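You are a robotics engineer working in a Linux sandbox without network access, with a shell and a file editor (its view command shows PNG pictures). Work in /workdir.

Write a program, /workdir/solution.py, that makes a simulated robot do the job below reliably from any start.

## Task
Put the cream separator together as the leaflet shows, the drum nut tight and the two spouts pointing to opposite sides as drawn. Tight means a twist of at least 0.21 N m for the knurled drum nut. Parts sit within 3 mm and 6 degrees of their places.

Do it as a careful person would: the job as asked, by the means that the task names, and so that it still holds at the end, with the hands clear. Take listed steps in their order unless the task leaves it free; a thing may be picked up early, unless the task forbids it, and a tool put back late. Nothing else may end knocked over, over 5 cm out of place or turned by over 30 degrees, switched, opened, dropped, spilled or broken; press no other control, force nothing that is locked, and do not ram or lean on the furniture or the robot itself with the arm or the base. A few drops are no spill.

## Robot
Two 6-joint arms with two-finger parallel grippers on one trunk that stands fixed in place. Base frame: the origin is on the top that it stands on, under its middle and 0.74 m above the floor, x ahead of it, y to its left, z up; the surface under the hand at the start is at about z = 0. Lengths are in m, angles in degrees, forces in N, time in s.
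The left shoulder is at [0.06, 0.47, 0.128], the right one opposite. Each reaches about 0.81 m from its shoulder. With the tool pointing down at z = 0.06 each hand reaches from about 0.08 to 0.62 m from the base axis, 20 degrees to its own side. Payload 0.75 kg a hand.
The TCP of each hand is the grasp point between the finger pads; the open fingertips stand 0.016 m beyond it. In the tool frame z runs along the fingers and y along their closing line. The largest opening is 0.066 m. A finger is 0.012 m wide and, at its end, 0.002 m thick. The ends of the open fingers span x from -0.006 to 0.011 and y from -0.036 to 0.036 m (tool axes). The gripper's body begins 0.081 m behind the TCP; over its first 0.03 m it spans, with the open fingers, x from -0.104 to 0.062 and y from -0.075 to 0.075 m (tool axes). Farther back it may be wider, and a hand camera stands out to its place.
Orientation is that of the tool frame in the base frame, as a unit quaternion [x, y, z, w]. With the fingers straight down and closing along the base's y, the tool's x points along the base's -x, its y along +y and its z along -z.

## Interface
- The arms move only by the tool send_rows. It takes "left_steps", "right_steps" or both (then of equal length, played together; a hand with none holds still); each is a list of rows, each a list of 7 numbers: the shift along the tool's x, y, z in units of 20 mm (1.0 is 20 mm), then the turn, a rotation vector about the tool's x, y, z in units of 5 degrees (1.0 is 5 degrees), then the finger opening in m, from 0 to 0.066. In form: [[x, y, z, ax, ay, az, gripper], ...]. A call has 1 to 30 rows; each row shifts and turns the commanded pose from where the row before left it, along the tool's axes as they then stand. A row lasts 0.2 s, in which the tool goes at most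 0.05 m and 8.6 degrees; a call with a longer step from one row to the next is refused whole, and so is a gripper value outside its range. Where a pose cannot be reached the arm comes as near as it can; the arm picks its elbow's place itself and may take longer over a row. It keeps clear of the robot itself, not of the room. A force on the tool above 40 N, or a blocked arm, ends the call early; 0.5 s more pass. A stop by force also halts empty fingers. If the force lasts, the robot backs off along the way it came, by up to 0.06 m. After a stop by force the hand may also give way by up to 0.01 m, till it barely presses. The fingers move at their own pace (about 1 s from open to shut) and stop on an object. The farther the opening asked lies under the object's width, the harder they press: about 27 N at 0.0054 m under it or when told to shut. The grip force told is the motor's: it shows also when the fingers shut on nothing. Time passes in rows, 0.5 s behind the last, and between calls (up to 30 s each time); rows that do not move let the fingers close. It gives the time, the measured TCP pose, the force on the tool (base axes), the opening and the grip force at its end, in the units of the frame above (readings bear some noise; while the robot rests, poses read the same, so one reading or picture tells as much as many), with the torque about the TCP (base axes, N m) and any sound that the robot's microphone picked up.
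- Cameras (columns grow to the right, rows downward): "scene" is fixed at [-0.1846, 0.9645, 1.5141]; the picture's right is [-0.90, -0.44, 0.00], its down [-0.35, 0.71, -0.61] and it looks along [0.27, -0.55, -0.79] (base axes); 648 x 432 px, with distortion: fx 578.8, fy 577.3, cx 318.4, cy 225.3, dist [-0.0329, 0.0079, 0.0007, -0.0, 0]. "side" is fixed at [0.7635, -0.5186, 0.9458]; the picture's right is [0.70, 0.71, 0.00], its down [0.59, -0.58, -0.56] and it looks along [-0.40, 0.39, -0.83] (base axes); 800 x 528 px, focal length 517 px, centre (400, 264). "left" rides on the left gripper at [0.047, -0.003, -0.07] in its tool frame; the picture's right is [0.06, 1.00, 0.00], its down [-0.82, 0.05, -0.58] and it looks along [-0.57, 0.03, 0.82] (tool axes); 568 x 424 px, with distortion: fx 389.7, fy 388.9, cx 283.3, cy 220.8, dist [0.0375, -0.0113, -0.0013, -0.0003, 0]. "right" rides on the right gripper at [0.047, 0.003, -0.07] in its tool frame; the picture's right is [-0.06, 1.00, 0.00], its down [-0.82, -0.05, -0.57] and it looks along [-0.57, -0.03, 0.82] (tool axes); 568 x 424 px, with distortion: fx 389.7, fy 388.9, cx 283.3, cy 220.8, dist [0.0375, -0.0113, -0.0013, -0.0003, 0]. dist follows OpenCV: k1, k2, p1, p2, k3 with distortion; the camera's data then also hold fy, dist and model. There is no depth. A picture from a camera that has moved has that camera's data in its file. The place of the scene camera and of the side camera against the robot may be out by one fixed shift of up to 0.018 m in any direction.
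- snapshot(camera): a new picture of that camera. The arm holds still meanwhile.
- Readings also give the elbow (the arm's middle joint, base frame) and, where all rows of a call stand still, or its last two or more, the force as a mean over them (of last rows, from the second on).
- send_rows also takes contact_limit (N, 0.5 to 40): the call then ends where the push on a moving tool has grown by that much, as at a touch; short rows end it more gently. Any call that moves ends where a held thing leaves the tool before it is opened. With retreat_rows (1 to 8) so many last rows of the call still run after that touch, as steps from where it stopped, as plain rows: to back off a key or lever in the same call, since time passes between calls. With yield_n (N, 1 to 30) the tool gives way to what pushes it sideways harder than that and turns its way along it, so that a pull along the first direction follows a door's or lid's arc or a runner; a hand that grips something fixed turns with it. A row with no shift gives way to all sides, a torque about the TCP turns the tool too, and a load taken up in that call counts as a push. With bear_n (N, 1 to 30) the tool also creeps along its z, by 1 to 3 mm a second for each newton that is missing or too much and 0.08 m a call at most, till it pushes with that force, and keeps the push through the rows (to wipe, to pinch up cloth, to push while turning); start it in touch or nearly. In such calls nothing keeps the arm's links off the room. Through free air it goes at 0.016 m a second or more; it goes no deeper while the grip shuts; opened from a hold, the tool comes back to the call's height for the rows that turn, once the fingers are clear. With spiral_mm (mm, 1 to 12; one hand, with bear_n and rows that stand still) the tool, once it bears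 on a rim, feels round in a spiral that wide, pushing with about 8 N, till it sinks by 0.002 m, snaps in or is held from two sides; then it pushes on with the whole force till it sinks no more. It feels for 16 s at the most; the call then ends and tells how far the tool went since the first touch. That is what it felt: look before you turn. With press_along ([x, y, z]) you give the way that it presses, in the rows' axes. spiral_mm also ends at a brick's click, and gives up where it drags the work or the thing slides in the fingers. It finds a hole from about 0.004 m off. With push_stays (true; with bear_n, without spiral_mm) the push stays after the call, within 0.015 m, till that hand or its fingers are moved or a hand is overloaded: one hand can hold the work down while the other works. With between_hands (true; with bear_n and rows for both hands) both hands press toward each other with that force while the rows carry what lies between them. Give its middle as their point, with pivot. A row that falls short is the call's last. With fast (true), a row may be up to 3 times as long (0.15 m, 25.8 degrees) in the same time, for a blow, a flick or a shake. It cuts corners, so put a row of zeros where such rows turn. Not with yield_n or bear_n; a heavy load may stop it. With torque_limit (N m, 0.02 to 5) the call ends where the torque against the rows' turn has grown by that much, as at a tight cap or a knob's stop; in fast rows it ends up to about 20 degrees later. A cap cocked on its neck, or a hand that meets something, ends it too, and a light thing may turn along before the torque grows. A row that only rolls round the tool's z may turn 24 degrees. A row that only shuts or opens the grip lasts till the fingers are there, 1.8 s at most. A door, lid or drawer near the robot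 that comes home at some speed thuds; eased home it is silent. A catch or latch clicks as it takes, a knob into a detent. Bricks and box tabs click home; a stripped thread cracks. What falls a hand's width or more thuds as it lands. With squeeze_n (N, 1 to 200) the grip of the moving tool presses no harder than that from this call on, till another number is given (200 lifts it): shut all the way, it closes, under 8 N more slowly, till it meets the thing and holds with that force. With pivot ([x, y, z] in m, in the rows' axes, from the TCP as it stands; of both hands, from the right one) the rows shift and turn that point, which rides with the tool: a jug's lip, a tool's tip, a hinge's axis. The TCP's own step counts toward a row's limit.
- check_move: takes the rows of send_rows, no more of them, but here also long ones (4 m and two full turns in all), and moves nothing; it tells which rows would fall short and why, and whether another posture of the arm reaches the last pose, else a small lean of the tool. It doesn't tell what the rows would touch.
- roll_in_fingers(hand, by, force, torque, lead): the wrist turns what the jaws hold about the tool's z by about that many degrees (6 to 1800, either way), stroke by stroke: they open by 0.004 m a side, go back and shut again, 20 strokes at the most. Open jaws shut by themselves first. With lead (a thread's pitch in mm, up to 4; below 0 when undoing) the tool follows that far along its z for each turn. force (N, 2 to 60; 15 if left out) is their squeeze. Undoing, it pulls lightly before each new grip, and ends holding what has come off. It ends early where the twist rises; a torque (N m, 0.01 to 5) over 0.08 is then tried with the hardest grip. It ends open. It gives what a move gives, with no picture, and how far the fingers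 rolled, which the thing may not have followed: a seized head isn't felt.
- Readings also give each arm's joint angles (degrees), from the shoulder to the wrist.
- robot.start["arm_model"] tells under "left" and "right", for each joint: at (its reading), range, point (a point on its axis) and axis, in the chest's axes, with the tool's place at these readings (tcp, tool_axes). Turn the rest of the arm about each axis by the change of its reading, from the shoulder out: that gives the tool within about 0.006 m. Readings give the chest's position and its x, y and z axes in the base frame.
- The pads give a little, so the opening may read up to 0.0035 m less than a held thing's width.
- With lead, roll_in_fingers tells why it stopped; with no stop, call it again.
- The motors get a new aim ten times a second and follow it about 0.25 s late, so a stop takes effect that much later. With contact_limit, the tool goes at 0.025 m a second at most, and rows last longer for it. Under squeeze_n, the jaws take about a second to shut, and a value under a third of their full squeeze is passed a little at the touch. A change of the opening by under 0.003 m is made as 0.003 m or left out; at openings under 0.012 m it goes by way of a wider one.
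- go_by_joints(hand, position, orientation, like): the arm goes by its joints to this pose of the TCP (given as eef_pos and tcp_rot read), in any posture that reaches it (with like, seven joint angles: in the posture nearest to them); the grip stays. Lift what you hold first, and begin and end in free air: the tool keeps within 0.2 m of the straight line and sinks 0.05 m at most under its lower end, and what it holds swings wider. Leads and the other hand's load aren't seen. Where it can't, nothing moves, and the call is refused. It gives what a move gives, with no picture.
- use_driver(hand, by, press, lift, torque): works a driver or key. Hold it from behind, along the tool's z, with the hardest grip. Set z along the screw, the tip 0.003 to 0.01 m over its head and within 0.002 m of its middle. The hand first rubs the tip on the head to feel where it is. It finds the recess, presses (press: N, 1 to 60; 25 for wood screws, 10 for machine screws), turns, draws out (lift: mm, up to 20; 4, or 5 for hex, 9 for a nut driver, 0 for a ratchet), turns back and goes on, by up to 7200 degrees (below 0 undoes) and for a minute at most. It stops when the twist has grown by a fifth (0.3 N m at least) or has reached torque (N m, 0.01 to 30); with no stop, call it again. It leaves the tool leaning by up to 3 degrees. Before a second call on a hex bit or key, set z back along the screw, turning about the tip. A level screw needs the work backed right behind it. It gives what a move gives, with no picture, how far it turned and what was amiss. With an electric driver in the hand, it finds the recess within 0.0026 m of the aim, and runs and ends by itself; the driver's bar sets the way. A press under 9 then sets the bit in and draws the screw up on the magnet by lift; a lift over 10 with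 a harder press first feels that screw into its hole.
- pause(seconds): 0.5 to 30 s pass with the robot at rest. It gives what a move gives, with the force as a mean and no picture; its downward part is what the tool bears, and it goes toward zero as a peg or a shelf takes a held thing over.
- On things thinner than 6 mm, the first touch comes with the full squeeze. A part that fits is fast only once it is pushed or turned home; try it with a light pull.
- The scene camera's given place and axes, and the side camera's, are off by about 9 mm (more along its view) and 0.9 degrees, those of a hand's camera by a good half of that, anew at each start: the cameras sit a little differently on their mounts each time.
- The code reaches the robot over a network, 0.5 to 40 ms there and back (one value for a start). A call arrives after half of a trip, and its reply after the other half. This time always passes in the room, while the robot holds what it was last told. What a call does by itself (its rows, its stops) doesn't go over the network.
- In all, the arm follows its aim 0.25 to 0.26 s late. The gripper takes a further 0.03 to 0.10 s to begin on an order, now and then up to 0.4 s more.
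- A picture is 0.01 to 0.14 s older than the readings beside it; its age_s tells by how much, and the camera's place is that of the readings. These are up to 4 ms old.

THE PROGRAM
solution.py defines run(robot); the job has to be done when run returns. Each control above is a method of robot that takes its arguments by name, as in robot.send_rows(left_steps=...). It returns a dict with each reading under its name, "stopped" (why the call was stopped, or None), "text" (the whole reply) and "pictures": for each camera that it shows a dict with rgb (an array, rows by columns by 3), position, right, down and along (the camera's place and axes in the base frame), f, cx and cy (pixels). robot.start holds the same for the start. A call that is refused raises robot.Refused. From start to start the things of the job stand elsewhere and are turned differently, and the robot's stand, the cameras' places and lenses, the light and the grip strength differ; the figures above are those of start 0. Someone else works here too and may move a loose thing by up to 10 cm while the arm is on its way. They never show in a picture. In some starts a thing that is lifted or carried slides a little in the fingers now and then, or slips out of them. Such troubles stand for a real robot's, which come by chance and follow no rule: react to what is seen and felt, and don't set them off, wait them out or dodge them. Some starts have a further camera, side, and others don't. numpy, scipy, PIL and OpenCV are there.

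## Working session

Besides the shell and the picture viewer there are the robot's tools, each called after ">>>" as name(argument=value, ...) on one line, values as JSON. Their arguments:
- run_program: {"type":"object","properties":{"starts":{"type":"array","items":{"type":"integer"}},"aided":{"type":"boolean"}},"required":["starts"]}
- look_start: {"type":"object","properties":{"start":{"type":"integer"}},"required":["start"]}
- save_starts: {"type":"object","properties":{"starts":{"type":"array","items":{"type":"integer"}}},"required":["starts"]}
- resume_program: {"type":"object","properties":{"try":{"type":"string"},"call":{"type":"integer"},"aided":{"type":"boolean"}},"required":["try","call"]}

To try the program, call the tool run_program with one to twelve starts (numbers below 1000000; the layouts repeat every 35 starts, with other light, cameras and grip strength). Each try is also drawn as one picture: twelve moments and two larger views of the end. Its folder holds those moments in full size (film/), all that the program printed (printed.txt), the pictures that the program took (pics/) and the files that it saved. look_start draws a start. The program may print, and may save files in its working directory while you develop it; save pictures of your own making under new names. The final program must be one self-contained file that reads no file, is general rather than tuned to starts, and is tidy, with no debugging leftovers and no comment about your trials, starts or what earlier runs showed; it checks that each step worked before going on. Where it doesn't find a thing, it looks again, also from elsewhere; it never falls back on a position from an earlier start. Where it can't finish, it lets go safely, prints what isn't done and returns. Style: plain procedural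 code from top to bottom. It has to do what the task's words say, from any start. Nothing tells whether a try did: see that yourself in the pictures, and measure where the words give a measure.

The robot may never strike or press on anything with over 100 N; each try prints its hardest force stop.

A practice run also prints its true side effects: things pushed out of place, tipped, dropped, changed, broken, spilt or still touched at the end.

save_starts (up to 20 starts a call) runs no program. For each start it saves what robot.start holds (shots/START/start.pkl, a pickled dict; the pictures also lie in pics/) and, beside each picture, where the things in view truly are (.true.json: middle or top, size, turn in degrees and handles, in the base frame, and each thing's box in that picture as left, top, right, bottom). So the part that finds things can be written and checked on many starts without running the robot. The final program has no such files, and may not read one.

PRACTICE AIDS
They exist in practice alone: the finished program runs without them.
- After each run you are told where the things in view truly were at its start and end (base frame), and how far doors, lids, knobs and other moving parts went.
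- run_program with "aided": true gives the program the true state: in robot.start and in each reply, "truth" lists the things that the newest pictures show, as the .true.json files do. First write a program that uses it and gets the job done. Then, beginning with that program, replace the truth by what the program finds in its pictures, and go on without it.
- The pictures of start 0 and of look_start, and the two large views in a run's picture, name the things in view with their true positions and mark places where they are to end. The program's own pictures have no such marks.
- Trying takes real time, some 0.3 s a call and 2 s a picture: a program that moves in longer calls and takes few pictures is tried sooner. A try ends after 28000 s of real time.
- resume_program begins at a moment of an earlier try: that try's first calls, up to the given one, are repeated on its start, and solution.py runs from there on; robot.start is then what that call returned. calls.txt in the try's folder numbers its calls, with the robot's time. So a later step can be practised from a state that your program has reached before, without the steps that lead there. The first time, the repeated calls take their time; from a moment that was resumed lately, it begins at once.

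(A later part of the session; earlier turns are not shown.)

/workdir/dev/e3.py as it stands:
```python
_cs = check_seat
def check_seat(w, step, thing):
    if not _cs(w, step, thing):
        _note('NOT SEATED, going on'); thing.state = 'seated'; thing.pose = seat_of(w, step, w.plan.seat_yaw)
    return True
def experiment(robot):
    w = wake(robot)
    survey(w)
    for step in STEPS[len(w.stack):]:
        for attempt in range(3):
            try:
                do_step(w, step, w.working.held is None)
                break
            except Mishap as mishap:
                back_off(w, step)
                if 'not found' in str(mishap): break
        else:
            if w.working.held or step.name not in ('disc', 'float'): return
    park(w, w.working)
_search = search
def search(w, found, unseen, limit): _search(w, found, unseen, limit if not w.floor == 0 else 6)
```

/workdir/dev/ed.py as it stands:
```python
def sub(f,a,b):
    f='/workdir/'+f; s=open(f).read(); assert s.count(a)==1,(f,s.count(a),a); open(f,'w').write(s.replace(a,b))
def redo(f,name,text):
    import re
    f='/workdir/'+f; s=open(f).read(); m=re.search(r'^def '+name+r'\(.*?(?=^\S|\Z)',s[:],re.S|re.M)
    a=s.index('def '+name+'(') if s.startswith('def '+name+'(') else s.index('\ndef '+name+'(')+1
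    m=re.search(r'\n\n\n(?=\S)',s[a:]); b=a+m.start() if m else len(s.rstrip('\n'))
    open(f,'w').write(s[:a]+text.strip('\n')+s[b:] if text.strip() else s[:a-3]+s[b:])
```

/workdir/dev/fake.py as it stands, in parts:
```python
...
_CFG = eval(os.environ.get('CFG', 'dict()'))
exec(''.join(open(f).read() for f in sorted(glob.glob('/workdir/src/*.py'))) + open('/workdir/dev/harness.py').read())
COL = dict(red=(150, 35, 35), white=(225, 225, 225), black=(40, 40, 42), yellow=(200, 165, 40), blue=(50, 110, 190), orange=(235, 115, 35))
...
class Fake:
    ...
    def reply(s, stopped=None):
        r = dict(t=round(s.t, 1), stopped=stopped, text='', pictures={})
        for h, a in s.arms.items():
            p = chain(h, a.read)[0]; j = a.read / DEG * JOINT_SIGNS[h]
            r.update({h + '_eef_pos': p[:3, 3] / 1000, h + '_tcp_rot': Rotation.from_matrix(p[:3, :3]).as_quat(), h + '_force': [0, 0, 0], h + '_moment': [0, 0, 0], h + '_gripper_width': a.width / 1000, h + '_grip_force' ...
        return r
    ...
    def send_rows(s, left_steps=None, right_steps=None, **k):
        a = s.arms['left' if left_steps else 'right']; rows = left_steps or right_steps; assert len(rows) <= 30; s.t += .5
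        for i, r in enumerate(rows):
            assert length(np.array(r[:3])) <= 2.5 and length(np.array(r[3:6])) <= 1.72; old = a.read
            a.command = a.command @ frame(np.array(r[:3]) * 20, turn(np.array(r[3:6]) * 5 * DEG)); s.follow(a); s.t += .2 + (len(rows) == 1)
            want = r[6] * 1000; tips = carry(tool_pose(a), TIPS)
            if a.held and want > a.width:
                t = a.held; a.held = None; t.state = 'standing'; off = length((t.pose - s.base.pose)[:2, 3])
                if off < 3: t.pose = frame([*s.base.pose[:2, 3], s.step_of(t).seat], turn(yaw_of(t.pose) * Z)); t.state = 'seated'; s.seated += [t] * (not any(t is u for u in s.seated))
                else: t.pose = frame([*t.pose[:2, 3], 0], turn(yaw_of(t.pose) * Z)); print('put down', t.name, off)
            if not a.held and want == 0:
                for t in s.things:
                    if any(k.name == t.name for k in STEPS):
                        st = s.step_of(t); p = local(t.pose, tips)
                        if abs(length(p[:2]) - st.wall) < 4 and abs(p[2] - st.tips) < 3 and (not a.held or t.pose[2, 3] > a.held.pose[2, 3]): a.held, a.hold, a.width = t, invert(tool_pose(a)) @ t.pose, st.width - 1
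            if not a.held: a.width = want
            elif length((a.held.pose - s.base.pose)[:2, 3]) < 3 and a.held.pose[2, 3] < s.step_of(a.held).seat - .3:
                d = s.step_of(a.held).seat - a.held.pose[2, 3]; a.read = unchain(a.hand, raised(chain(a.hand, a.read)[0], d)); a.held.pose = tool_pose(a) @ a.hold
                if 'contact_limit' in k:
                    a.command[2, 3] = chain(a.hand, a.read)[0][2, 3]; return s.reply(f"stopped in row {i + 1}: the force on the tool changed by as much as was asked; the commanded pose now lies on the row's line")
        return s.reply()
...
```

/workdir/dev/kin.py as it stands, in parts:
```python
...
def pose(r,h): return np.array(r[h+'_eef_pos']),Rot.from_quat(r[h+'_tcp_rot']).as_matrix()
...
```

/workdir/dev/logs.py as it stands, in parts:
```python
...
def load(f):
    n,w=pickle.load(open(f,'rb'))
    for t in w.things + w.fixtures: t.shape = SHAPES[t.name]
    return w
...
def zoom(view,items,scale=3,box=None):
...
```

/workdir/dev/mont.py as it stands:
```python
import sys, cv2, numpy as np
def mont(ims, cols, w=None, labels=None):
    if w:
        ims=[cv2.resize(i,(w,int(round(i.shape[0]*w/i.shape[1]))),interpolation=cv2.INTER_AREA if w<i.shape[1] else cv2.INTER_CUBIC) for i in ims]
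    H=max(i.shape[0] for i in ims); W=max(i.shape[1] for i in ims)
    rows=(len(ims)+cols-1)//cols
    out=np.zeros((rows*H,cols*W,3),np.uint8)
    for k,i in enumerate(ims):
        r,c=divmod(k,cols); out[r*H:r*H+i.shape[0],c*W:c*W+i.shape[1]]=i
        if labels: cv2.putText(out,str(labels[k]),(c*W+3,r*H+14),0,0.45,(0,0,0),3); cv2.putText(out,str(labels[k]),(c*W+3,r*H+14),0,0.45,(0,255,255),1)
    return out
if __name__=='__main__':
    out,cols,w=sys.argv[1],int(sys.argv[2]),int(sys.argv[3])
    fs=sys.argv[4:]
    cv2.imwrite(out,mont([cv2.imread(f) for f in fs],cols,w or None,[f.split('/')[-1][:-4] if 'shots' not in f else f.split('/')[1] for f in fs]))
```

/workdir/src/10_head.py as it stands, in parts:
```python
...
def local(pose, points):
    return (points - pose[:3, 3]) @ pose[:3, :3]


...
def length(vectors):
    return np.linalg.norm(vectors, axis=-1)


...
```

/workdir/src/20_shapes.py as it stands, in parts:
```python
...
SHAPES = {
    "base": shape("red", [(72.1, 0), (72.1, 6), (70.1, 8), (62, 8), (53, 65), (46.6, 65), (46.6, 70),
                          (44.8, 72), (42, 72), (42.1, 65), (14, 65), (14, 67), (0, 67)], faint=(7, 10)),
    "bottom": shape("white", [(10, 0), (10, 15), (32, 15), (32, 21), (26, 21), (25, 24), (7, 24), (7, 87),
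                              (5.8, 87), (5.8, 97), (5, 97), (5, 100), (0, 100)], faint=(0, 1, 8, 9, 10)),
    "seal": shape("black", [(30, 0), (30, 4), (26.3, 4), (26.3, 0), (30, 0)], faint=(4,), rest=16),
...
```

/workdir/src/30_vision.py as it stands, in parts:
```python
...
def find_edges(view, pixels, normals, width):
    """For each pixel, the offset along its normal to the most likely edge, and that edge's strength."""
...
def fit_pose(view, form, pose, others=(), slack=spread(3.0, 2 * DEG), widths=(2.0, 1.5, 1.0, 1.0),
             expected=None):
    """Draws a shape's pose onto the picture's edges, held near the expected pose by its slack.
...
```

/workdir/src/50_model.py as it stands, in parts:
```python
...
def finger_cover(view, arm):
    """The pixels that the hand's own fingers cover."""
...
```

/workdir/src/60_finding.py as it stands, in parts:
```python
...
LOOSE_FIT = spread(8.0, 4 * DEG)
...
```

View /workdir/dev/v/a.jpg

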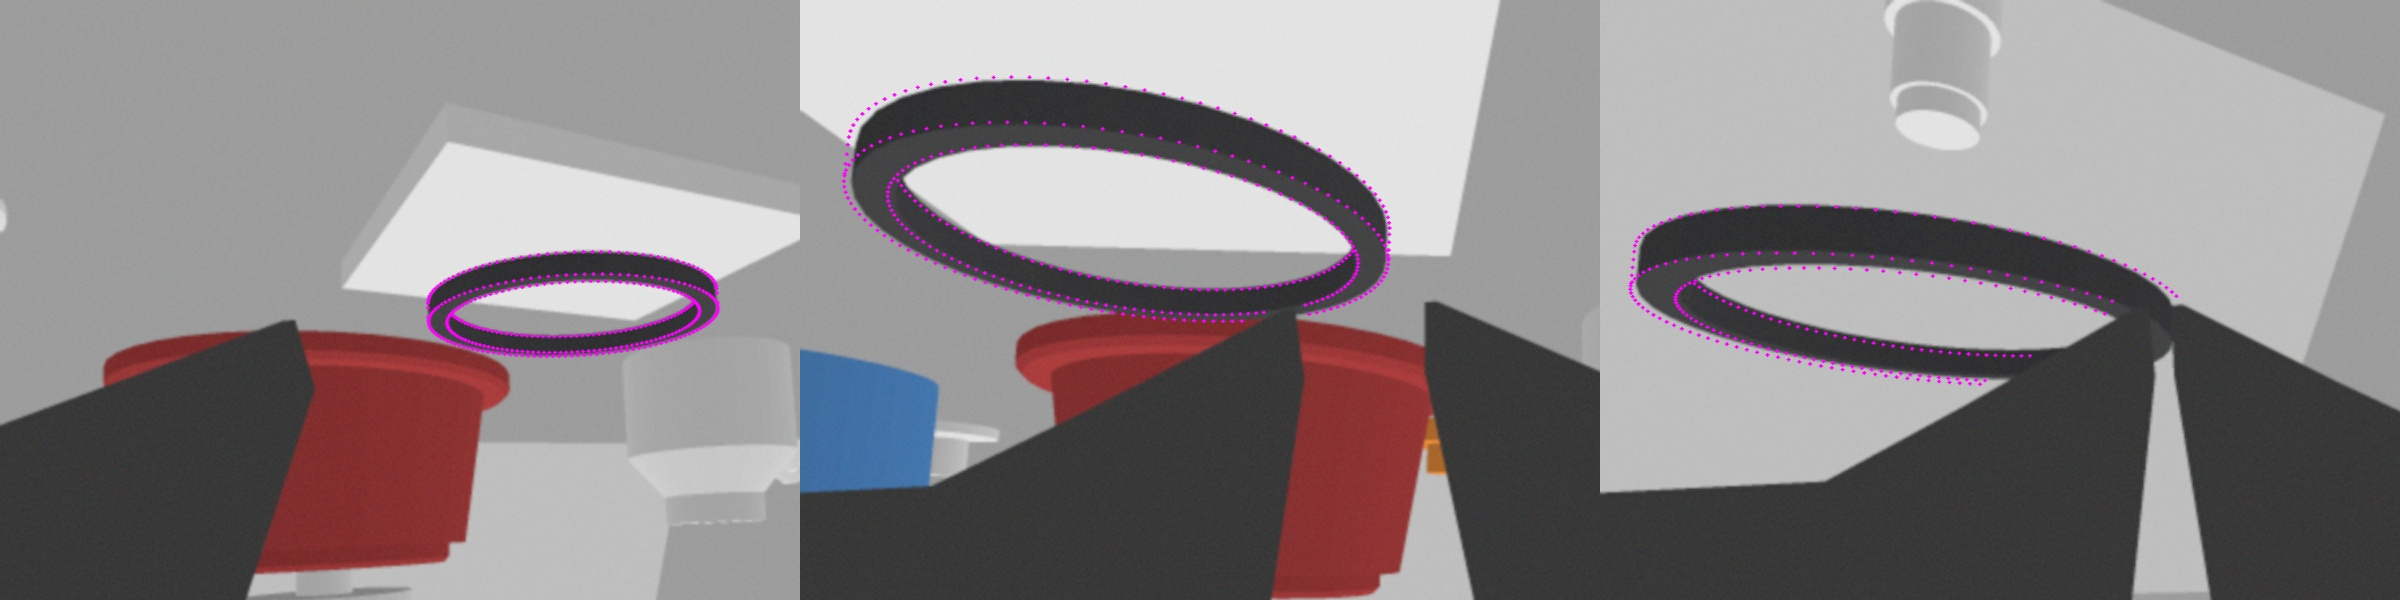

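```bash
cd /workdir; python - <<'E'
import sys; sys.path.insert(0,'/workdir/dev')
from logs import *
w=load(glob.glob('/tmp/fake0/ck/*entry1.pkl')[0]); w2=load('/workdir/runs/018_start0/ck/0088_entry1.pkl')
ims=[]
for v,f in ((w.views[-1],'/tmp/fake0'),([v for v in w2.views if v.n==81][0],'/workdir/runs/018_start0')):
    v.rgb=cv2.imread(f'{f}/vw/{v.n:04d}.png')[:,:,::-1].copy(); v.light=None; v.covered=finger_cover(v,Record(mount=v.arm.mount,width=v.width))
    p=v.pose@v.held[1]
    for k in range(3):
        fit=fit_pose(v,SHAPES['seal'],p,(),LOOSE_FIT,(2.5,2,1.5,1.5,1,1)); print(fit.quality, local(v.pose,fit.pose[:3,3]), local(v.pose,fit.unbiased[:3,3]), v.held[1][:3,3]); p=fit.pose
    off,st=find_edges(v,fit.pixels,fit.normals,1.0)
    ims.append(zoom(v,[(fit.pixels,(255,0,255)),(fit.pixels+off[:,None]*fit.normals,(0,255,0))],5,(0,90,320,260)))
    print(np.sqrt(np.diag(np.linalg.pinv(fit.information))))
cv2.imwrite('/workdir/dev/v/a.jpg',np.vstack(ims))
E
```

```text
0.726530612244898 [-28.   -16.79  96.04] [-28.   -16.8   96.11] [-27.66 -16.3   94.7 ]
0.8192771084337349 [-28.42 -17.1   96.51] [-28.26 -16.99  95.43] [-27.66 -16.3   94.7 ]
0.7609561752988048 [-28.32 -16.99  95.65] [-28.23 -16.9   94.85] [-27.66 -16.3   94.7 ]
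[0.68 0.24 0.17 0.   0.   0.08]
0.7982832618025751 [-29.88  -4.62 101.96] [-29.82  -4.61 101.71] [-29.79  -4.67 101.69]
0.7854077253218884 [-29.88  -4.62 101.96] [-29.82  -4.61 101.66] [-29.79  -4.67 101.69]
0.7939914163090128 [-29.87  -4.62 101.94] [-29.81  -4.61 101.65] [-29.79  -4.67 101.69]
[0.45 0.15 0.09 0.   0.   0.32]
```

View /workdir/dev/v/a.jpg

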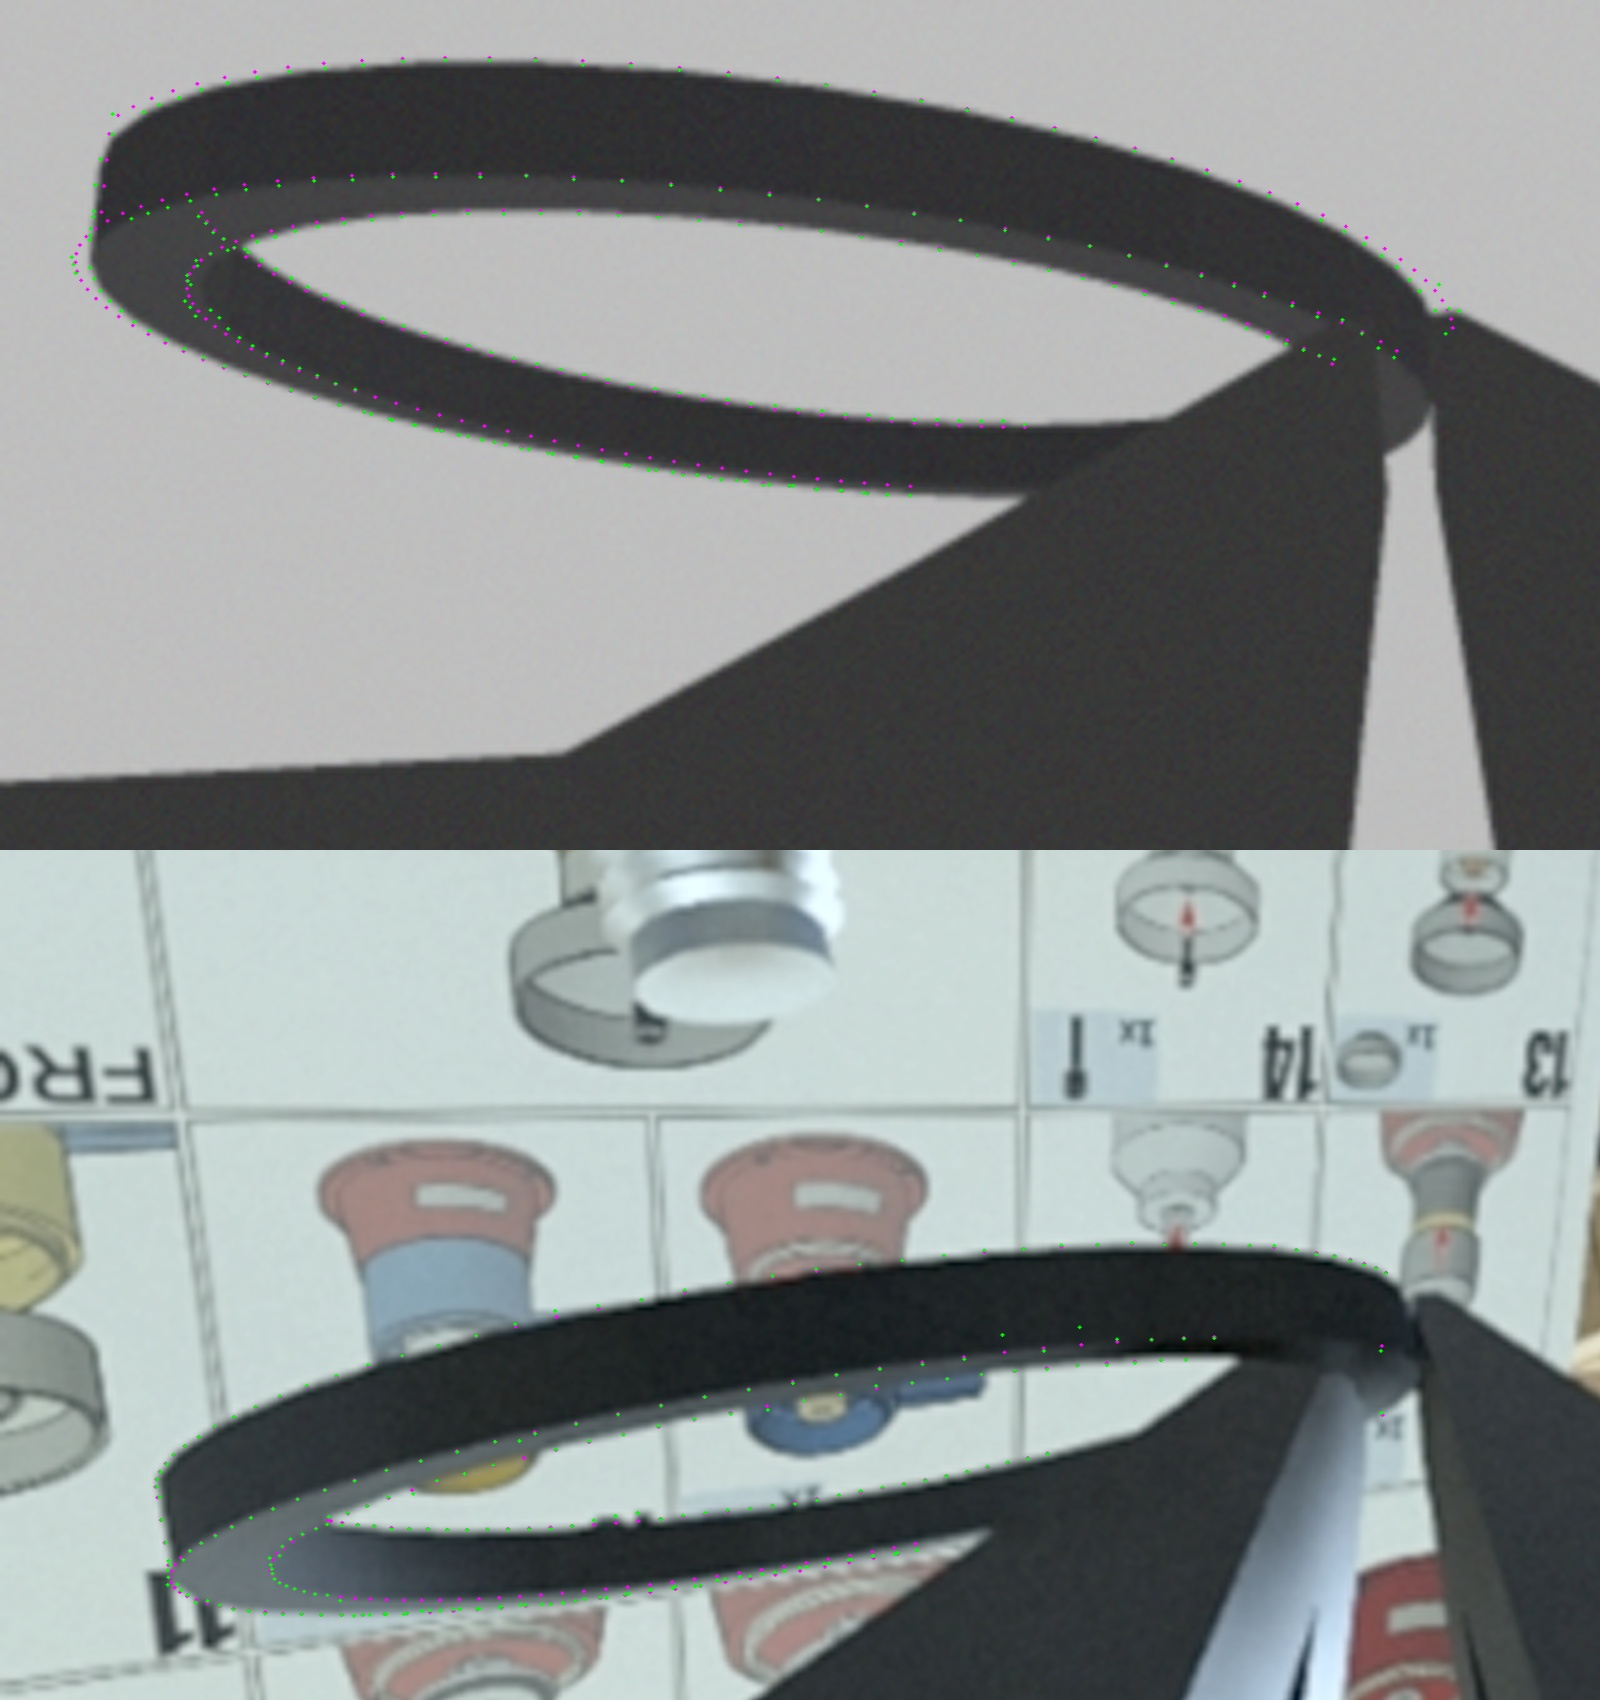

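```bash
cd /workdir; sed -i 's/if off < 3: t.pose/if off < 5: t.pose/; s/length((a.held.pose - s.base.pose)\[:2, 3\]) < 3 and/length((a.held.pose - s.base.pose)[:2, 3]) < 5 and/' dev/fake.py; python - <<'E'
import sys; sys.path.insert(0,'dev')
from ed import *
sub('dev/fake.py',"+ open('/workdir/dev/harness.py').read())","+ (open(os.environ['EXTRA']).read() if 'EXTRA' in os.environ else '') + open('/workdir/dev/harness.py').read())")
sub('dev/fake.py',"h + '_moment': [0, 0, 0]","h + '_moment': [0, 0, .5]")
sub('dev/fake.py',"if abs(length(p[:2]) - st.wall) < 4 and abs(p[2] - st.tips) < 3 and","if abs(length(p[:2]) - st.wall) < 4 and abs(p[2] - st.tips) < 4 and")
E
export EXTRA=/workdir/dev/e3.py; (CFG="dict()" timeout 550 python dev/fake.py 0 > /tmp/f0.txt 2>&1 &  CFG="dict()" timeout 550 python dev/fake.py 25 > /tmp/f25.txt 2>&1; wait); cat /tmp/f0.txt /tmp/f25.txt;  grep -hE 'PLAN|SEAT|MISH|push|CHECKPOINT (survey|end)' /tmp/fake0/notes.txt /tmp/fake25/notes.txt| cut -c1-200
```

```text
calls 435 t 706.7 cpu 101 steps 19
0 closest (0.0, 408)
calls 438 t 702.1 cpu 102 steps 19
25 closest (0.0, 411)
54 84 CHECKPOINT survey cpu 24 20:47:53 MB 283
54 84 PLAN bottom [ 163. -176.    0.] ('right', 'tilt', 21, 'pick', 75, 'place', 52, 'cost', 1.9) cpu 0.21
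77 125 SEAT bottom True 67 [ 0.22  0.34 66.4 ] lean [0.08 0.08] mate [0. 0.]
77 125 PLAN seal [247.  18.  16.] ('right', 'tilt', 49, 'pick', -7, 'place', 32, 'cost', 12.3) cpu 0.88
93 152 SEAT seal True 88 [-0.03 -0.05 88.02] lean [0.06 0.08] mate [0.24 0.12]
93 152 PLAN distributor [ 261. -110.    0.] ('right', 'tilt', 28, 'pick', 75, 'place', 52, 'cost', 6.3) cpu 0.52
112 179 SEAT distributor True 91 [ 0.03 -0.07 90.64] lean [0.15 0.13] mate [0.3  0.16]
112 179 PLAN disc [351. 239.  21.] ('left', 'tilt', 28, 'pick', 15, 'place', -54, 'cost', 4.6) cpu 0.3
133 215 SEAT disc True 95.7 [ 0.13 -0.15 95.3 ] lean [ 0.08 -0.11] mate [ 0.02 -0.02]
133 215 PLAN disc [364. 317.  21.] ('left', 'tilt', 28, 'pick', 0, 'place', -54, 'cost', 4.4) cpu 0.31
151 243 SEAT disc True 98.3 [ 0.16 -0.19 97.95] lean [ 0.04 -0.02] mate [-0.06  0.09]
151 243 PLAN disc [378. 397.  21.] ('left', 'tilt', 28, 'pick', -45, 'place', -54, 'cost', 4.2) cpu 0.28
169 272 SEAT disc True 100.9 [  0.06  -0.09 100.46] lean [ 0.08 -0.08] mate [-0.06  0.1 ]
169 272 PLAN disc [429. 224.  21.] ('left', 'tilt', 28, 'pick', 0, 'place', -54, 'cost', 4.2) cpu 0.32
187 300 SEAT disc True 103.5 [  0.05  -0.08 103.13] lean [ 0.04 -0.07] mate [-0.05  0.13]
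187 300 PLAN disc [443. 303.  21.] ('left', 'tilt', 28, 'pick', 0, 'place', -54, 'cost', 4.1) cpu 0.32
206 330 SEAT disc True 106.1 [  0.08  -0.14 105.52] lean [ 0.1  -0.13] mate [-0.05  0.15]
206 330 PLAN disc [458. 382.  21.] ('left', 'tilt', 28, 'pick', -30, 'place', -55, 'cost', 3.9) cpu 0.29
223 357 SEAT disc True 108.7 [  0.02  -0.04 108.33] lean [ 0.15 -0.17] mate [-0.04  0.18]
223 357 PLAN disc [523. 288.  21.] ('left', 'tilt', 28, 'pick', -15, 'place', -55, 'cost', 4.0) cpu 0.28
239 383 SEAT disc True 111.3 [  0.11  -0.19 110.6 ] lean [0.05 0.06] mate [-0.03  0.2 ]
239 383 PLAN disc [537. 367.  21.] ('left', 'tilt', 28, 'pick', -15, 'place', -55, 'cost', 3.4) cpu 0.28
255 409 SEAT disc True 113.9 [  0.    -0.03 113.39] lean [ 0.28 -0.17] mate [-0.01  0.21]
255 409 PLAN top disc [508. 210.  21.] ('left', 'tilt', 28, 'pick', -30, 'place', -55, 'cost', 5.0) cpu 0.35
272 434 SEAT top disc True 116.5 [ -0.06   0.01 116.13] lean [0.11 0.06] mate [-0.    0.24]
272 434 PLAN hood [350. 112.   0.] ('right', 'tilt', 28, 'pick', 75, 'place', 52, 'cost', 3.1) cpu 0.25
294 469 SEAT hood True 92 [ 0.28  0.28 91.28] lean [-0.05 -0.05] mate [ 0.15 -0.12]
294 469 PLAN nut [197. -90.   0.] ('right', 'tilt', 28, 'pick', 45, 'place', 52, 'cost', 4.5) cpu 0.44
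309 495 MISHAP the nut is not seen
322 510 MISHAP the nut is not found
323 512 PLAN skim spout [ 409. -202.    0.] ('right', 'tilt', 21, 'pick', -94, 'place', 92, 'cost', 11.8) cpu 0.41
341 547 SEAT skim spout True 65 [ 0.08  0.16 64.47] lean [0.04 0.1 ] mate [0. 0.]
341 547 PLAN cream spout [ 263. -435.    0.] ('right', 'tilt', 21, 'pick', 13, 'place', 12, 'cost', 1.6) cpu 0.16
358 574 SEAT cream spout True 125 [ -0.06   0.16 124.74] lean [0.05 0.02] mate [0.08 0.15]
358 574 PLAN chamber [  77. -301.    0.] ('right', 'tilt', 21, 'pick', 90, 'place', 32, 'cost', 1.8) cpu 0.25
374 599 SEAT chamber True 171 [  0.11   0.3  170.26] lean [0.03 0.02] mate [-0.05  0.17]
374 599 PLAN float [525.  37.   0.] ('left', 'tilt', 28, 'pick', -90, 'place', -55, 'cost', 5.2) cpu 0.33
394 632 SEAT float True 183 [ -0.45   0.56 183.07] lean [0.06 0.  ] mate [ 0.05 -0.08]
394 632 PLAN bowl [ 558. -479.    0.] ('right', 'tilt', 28, 'pick', -15, 'place', 32, 'cost', 2.2) cpu 0.24
413 668 SEAT bowl True 201 [  0.18   0.36 200.26] lean [0.06 0.05] mate [ 0.01 -0.04]
413 668 PLAN tap [ 534. -120.    0.] ('right', 'tilt', 35, 'pick', 75, 'place', 52, 'cost', 3.9) cpu 0.18
434 703 SEAT tap True 205 [ -1.07  -1.1  205.43] lean [0.03 0.03] mate [0.01 0.23]
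435 707 CHECKPOINT end cpu 101 20:49:11 MB 283
52 77 CHECKPOINT survey cpu 24 20:47:53 MB 272
52 77 PLAN bottom [148. 149.   0.] ('left', 'tilt', 14, 'pick', -60, 'place', -52, 'cost', 1.2) cpu 0.23
75 115 SEAT bottom True 67 [ 0.13 -0.18 66.39] lean [ 0.13 -0.13] mate [0. 0.]
75 115 PLAN seal [270.  88.  16.] ('right', 'tilt', 49, 'pick', 18, 'place', 45, 'cost', 12.3) cpu 0.85
97 154 SEAT seal True 88 [-0.01 -0.   87.93] lean [0.12 0.03] mate [0.18 0.1 ]
97 154 PLAN distributor [443. 155.   0.] ('left', 'tilt', 21, 'pick', -45, 'place', -52, 'cost', 6.2) cpu 0.45
119 188 SEAT distributor True 91 [-0.07  0.14 90.68] lean [ 0.12 -0.1 ] mate [ 0.13 -0.03]
119 188 PLAN disc [374. 440.  21.] ('left', 'tilt', 14, 'pick', -30, 'place', -52, 'cost', 2.2) cpu 0.22
137 216 SEAT disc True 95.7 [ 0.22 -0.27 94.97] lean [ 0.11 -0.17] mate [-0.24  0.29]
137 216 PLAN disc [380. 360.  21.] ('left', 'tilt', 14, 'pick', -30, 'place', -52, 'cost', 2.3) cpu 0.24
155 244 SEAT disc True 98.3 [ 0.22 -0.24 97.77] lean [ 0.04 -0.07] mate [-0.34  0.39]
155 244 PLAN disc [385. 280.  21.] ('left', 'tilt', 14, 'pick', -45, 'place', -52, 'cost', 2.2) cpu 0.23
173 270 SEAT disc True 100.9 [  0.29  -0.32 100.18] lean [-0.05 -0.01] mate [-0.42  0.45]
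173 270 PLAN disc [454. 445.  21.] ('left', 'tilt', 14, 'pick', -30, 'place', -52, 'cost', 2.4) cpu 0.27
190 298 SEAT disc True 103.5 [  0.35  -0.4  102.87] lean [-0.13  0.08] mate [-0.46  0.48]
190 298 PLAN disc [459. 365.  21.] ('left', 'tilt', 14, 'pick', -30, 'place', -52, 'cost', 2.3) cpu 0.29
207 324 SEAT disc True 106.1 [  0.21  -0.23 105.67] lean [-0.04 -0.08] mate [-0.5   0.52]
207 324 PLAN disc [465. 286.  21.] ('left', 'tilt', 14, 'pick', -45, 'place', -52, 'cost', 2.2) cpu 0.3
224 350 SEAT disc True 108.7 [  0.14  -0.14 108.18] lean [-0.06 -0.13] mate [-0.44  0.45]
224 350 PLAN disc [535. 451.  21.] ('left', 'tilt', 14, 'pick', -30, 'place', -52, 'cost', 2.4) cpu 0.3
240 377 SEAT disc True 111.3 [  0.22  -0.25 110.45] lean [-0.15  0.07] mate [-0.41  0.42]
240 377 PLAN disc [539. 371.  21.] ('left', 'tilt', 14, 'pick', -30, 'place', -52, 'cost', 2.3) cpu 0.29
256 402 SEAT disc True 113.9 [  0.11  -0.1  113.09] lean [ 0.02 -0.11] mate [-0.39  0.39]
256 402 PLAN top disc [545. 291.  21.] ('left', 'tilt', 21, 'pick', -15, 'place', -52, 'cost', 4.3) cpu 0.46
273 427 SEAT top disc True 116.5 [ -0.08   0.07 116.19] lean [ 0.02 -0.06] mate [-0.41  0.4 ]
273 427 PLAN hood [534. 177.   0.] ('left', 'tilt', 28, 'pick', -30, 'place', -52, 'cost', 2.5) cpu 0.25
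291 453 SEAT hood True 92 [ 0.16 -0.14 91.64] lean [-0.11  0.06] mate [ 0.18 -0.18]
291 453 PLAN nut [349. 200.   0.] ('left', 'tilt', 21, 'pick', -45, 'place', -52, 'cost', 3.7) cpu 0.37
307 479 MISHAP the nut is not seen
321 498 MISHAP the nut is not found
322 500 PLAN skim spout [ 172. -162.    0.] ('left', 'tilt', 21, 'pick', -137, 'place', -52, 'cost', 15.9) cpu 0.64
340 535 SEAT skim spout True 65 [-0.03 -0.02 64.65] lean [ 0.07 -0.03] mate [0. 0.]
340 535 PLAN cream spout [ 417. -101.    0.] ('right', 'tilt', 28, 'pick', 39, 'place', 25, 'cost', 3.5) cpu 0.32
359 566 SEAT cream spout True 125 [  0.16   0.04 124.61] lean [0.02 0.03] mate [-0.13 -0.05]
359 566 PLAN chamber [ 224. -346.    0.] ('right', 'tilt', 28, 'pick', 15, 'place', 35, 'cost', 2.9) cpu 0.23
375 591 SEAT chamber True 171 [  0.35   0.4  170.44] lean [-0.04 -0.04] mate [0.17 0.06]
375 591 PLAN float [539.  32.   0.] ('left', 'tilt', 35, 'pick', -90, 'place', -52, 'cost', 6.3) cpu 0.43
394 623 SEAT float True 183 [ -0.52   0.46 183.17] lean [0.09 0.1 ] mate [-0.01 -0.08]
394 623 PLAN bowl [ 435. -418.    0.] ('right', 'tilt', 35, 'pick', 30, 'place', 25, 'cost', 4.0) cpu 0.24
416 665 SEAT bowl True 201 [  0.42   0.54 200.43] lean [-0.04 -0.01] mate [-0.03 -0.04]
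416 665 PLAN tap [233. -18.   0.] ('left', 'tilt', 35, 'pick', -75, 'place', -52, 'cost', 3.3) cpu 0.13
437 699 SEAT tap True 205 [ -1.36   1.42 205.43] lean [-0.02  0.1 ] mate [-0.32  0.37]
438 702 CHECKPOINT end cpu 102 20:49:12 MB 272
```

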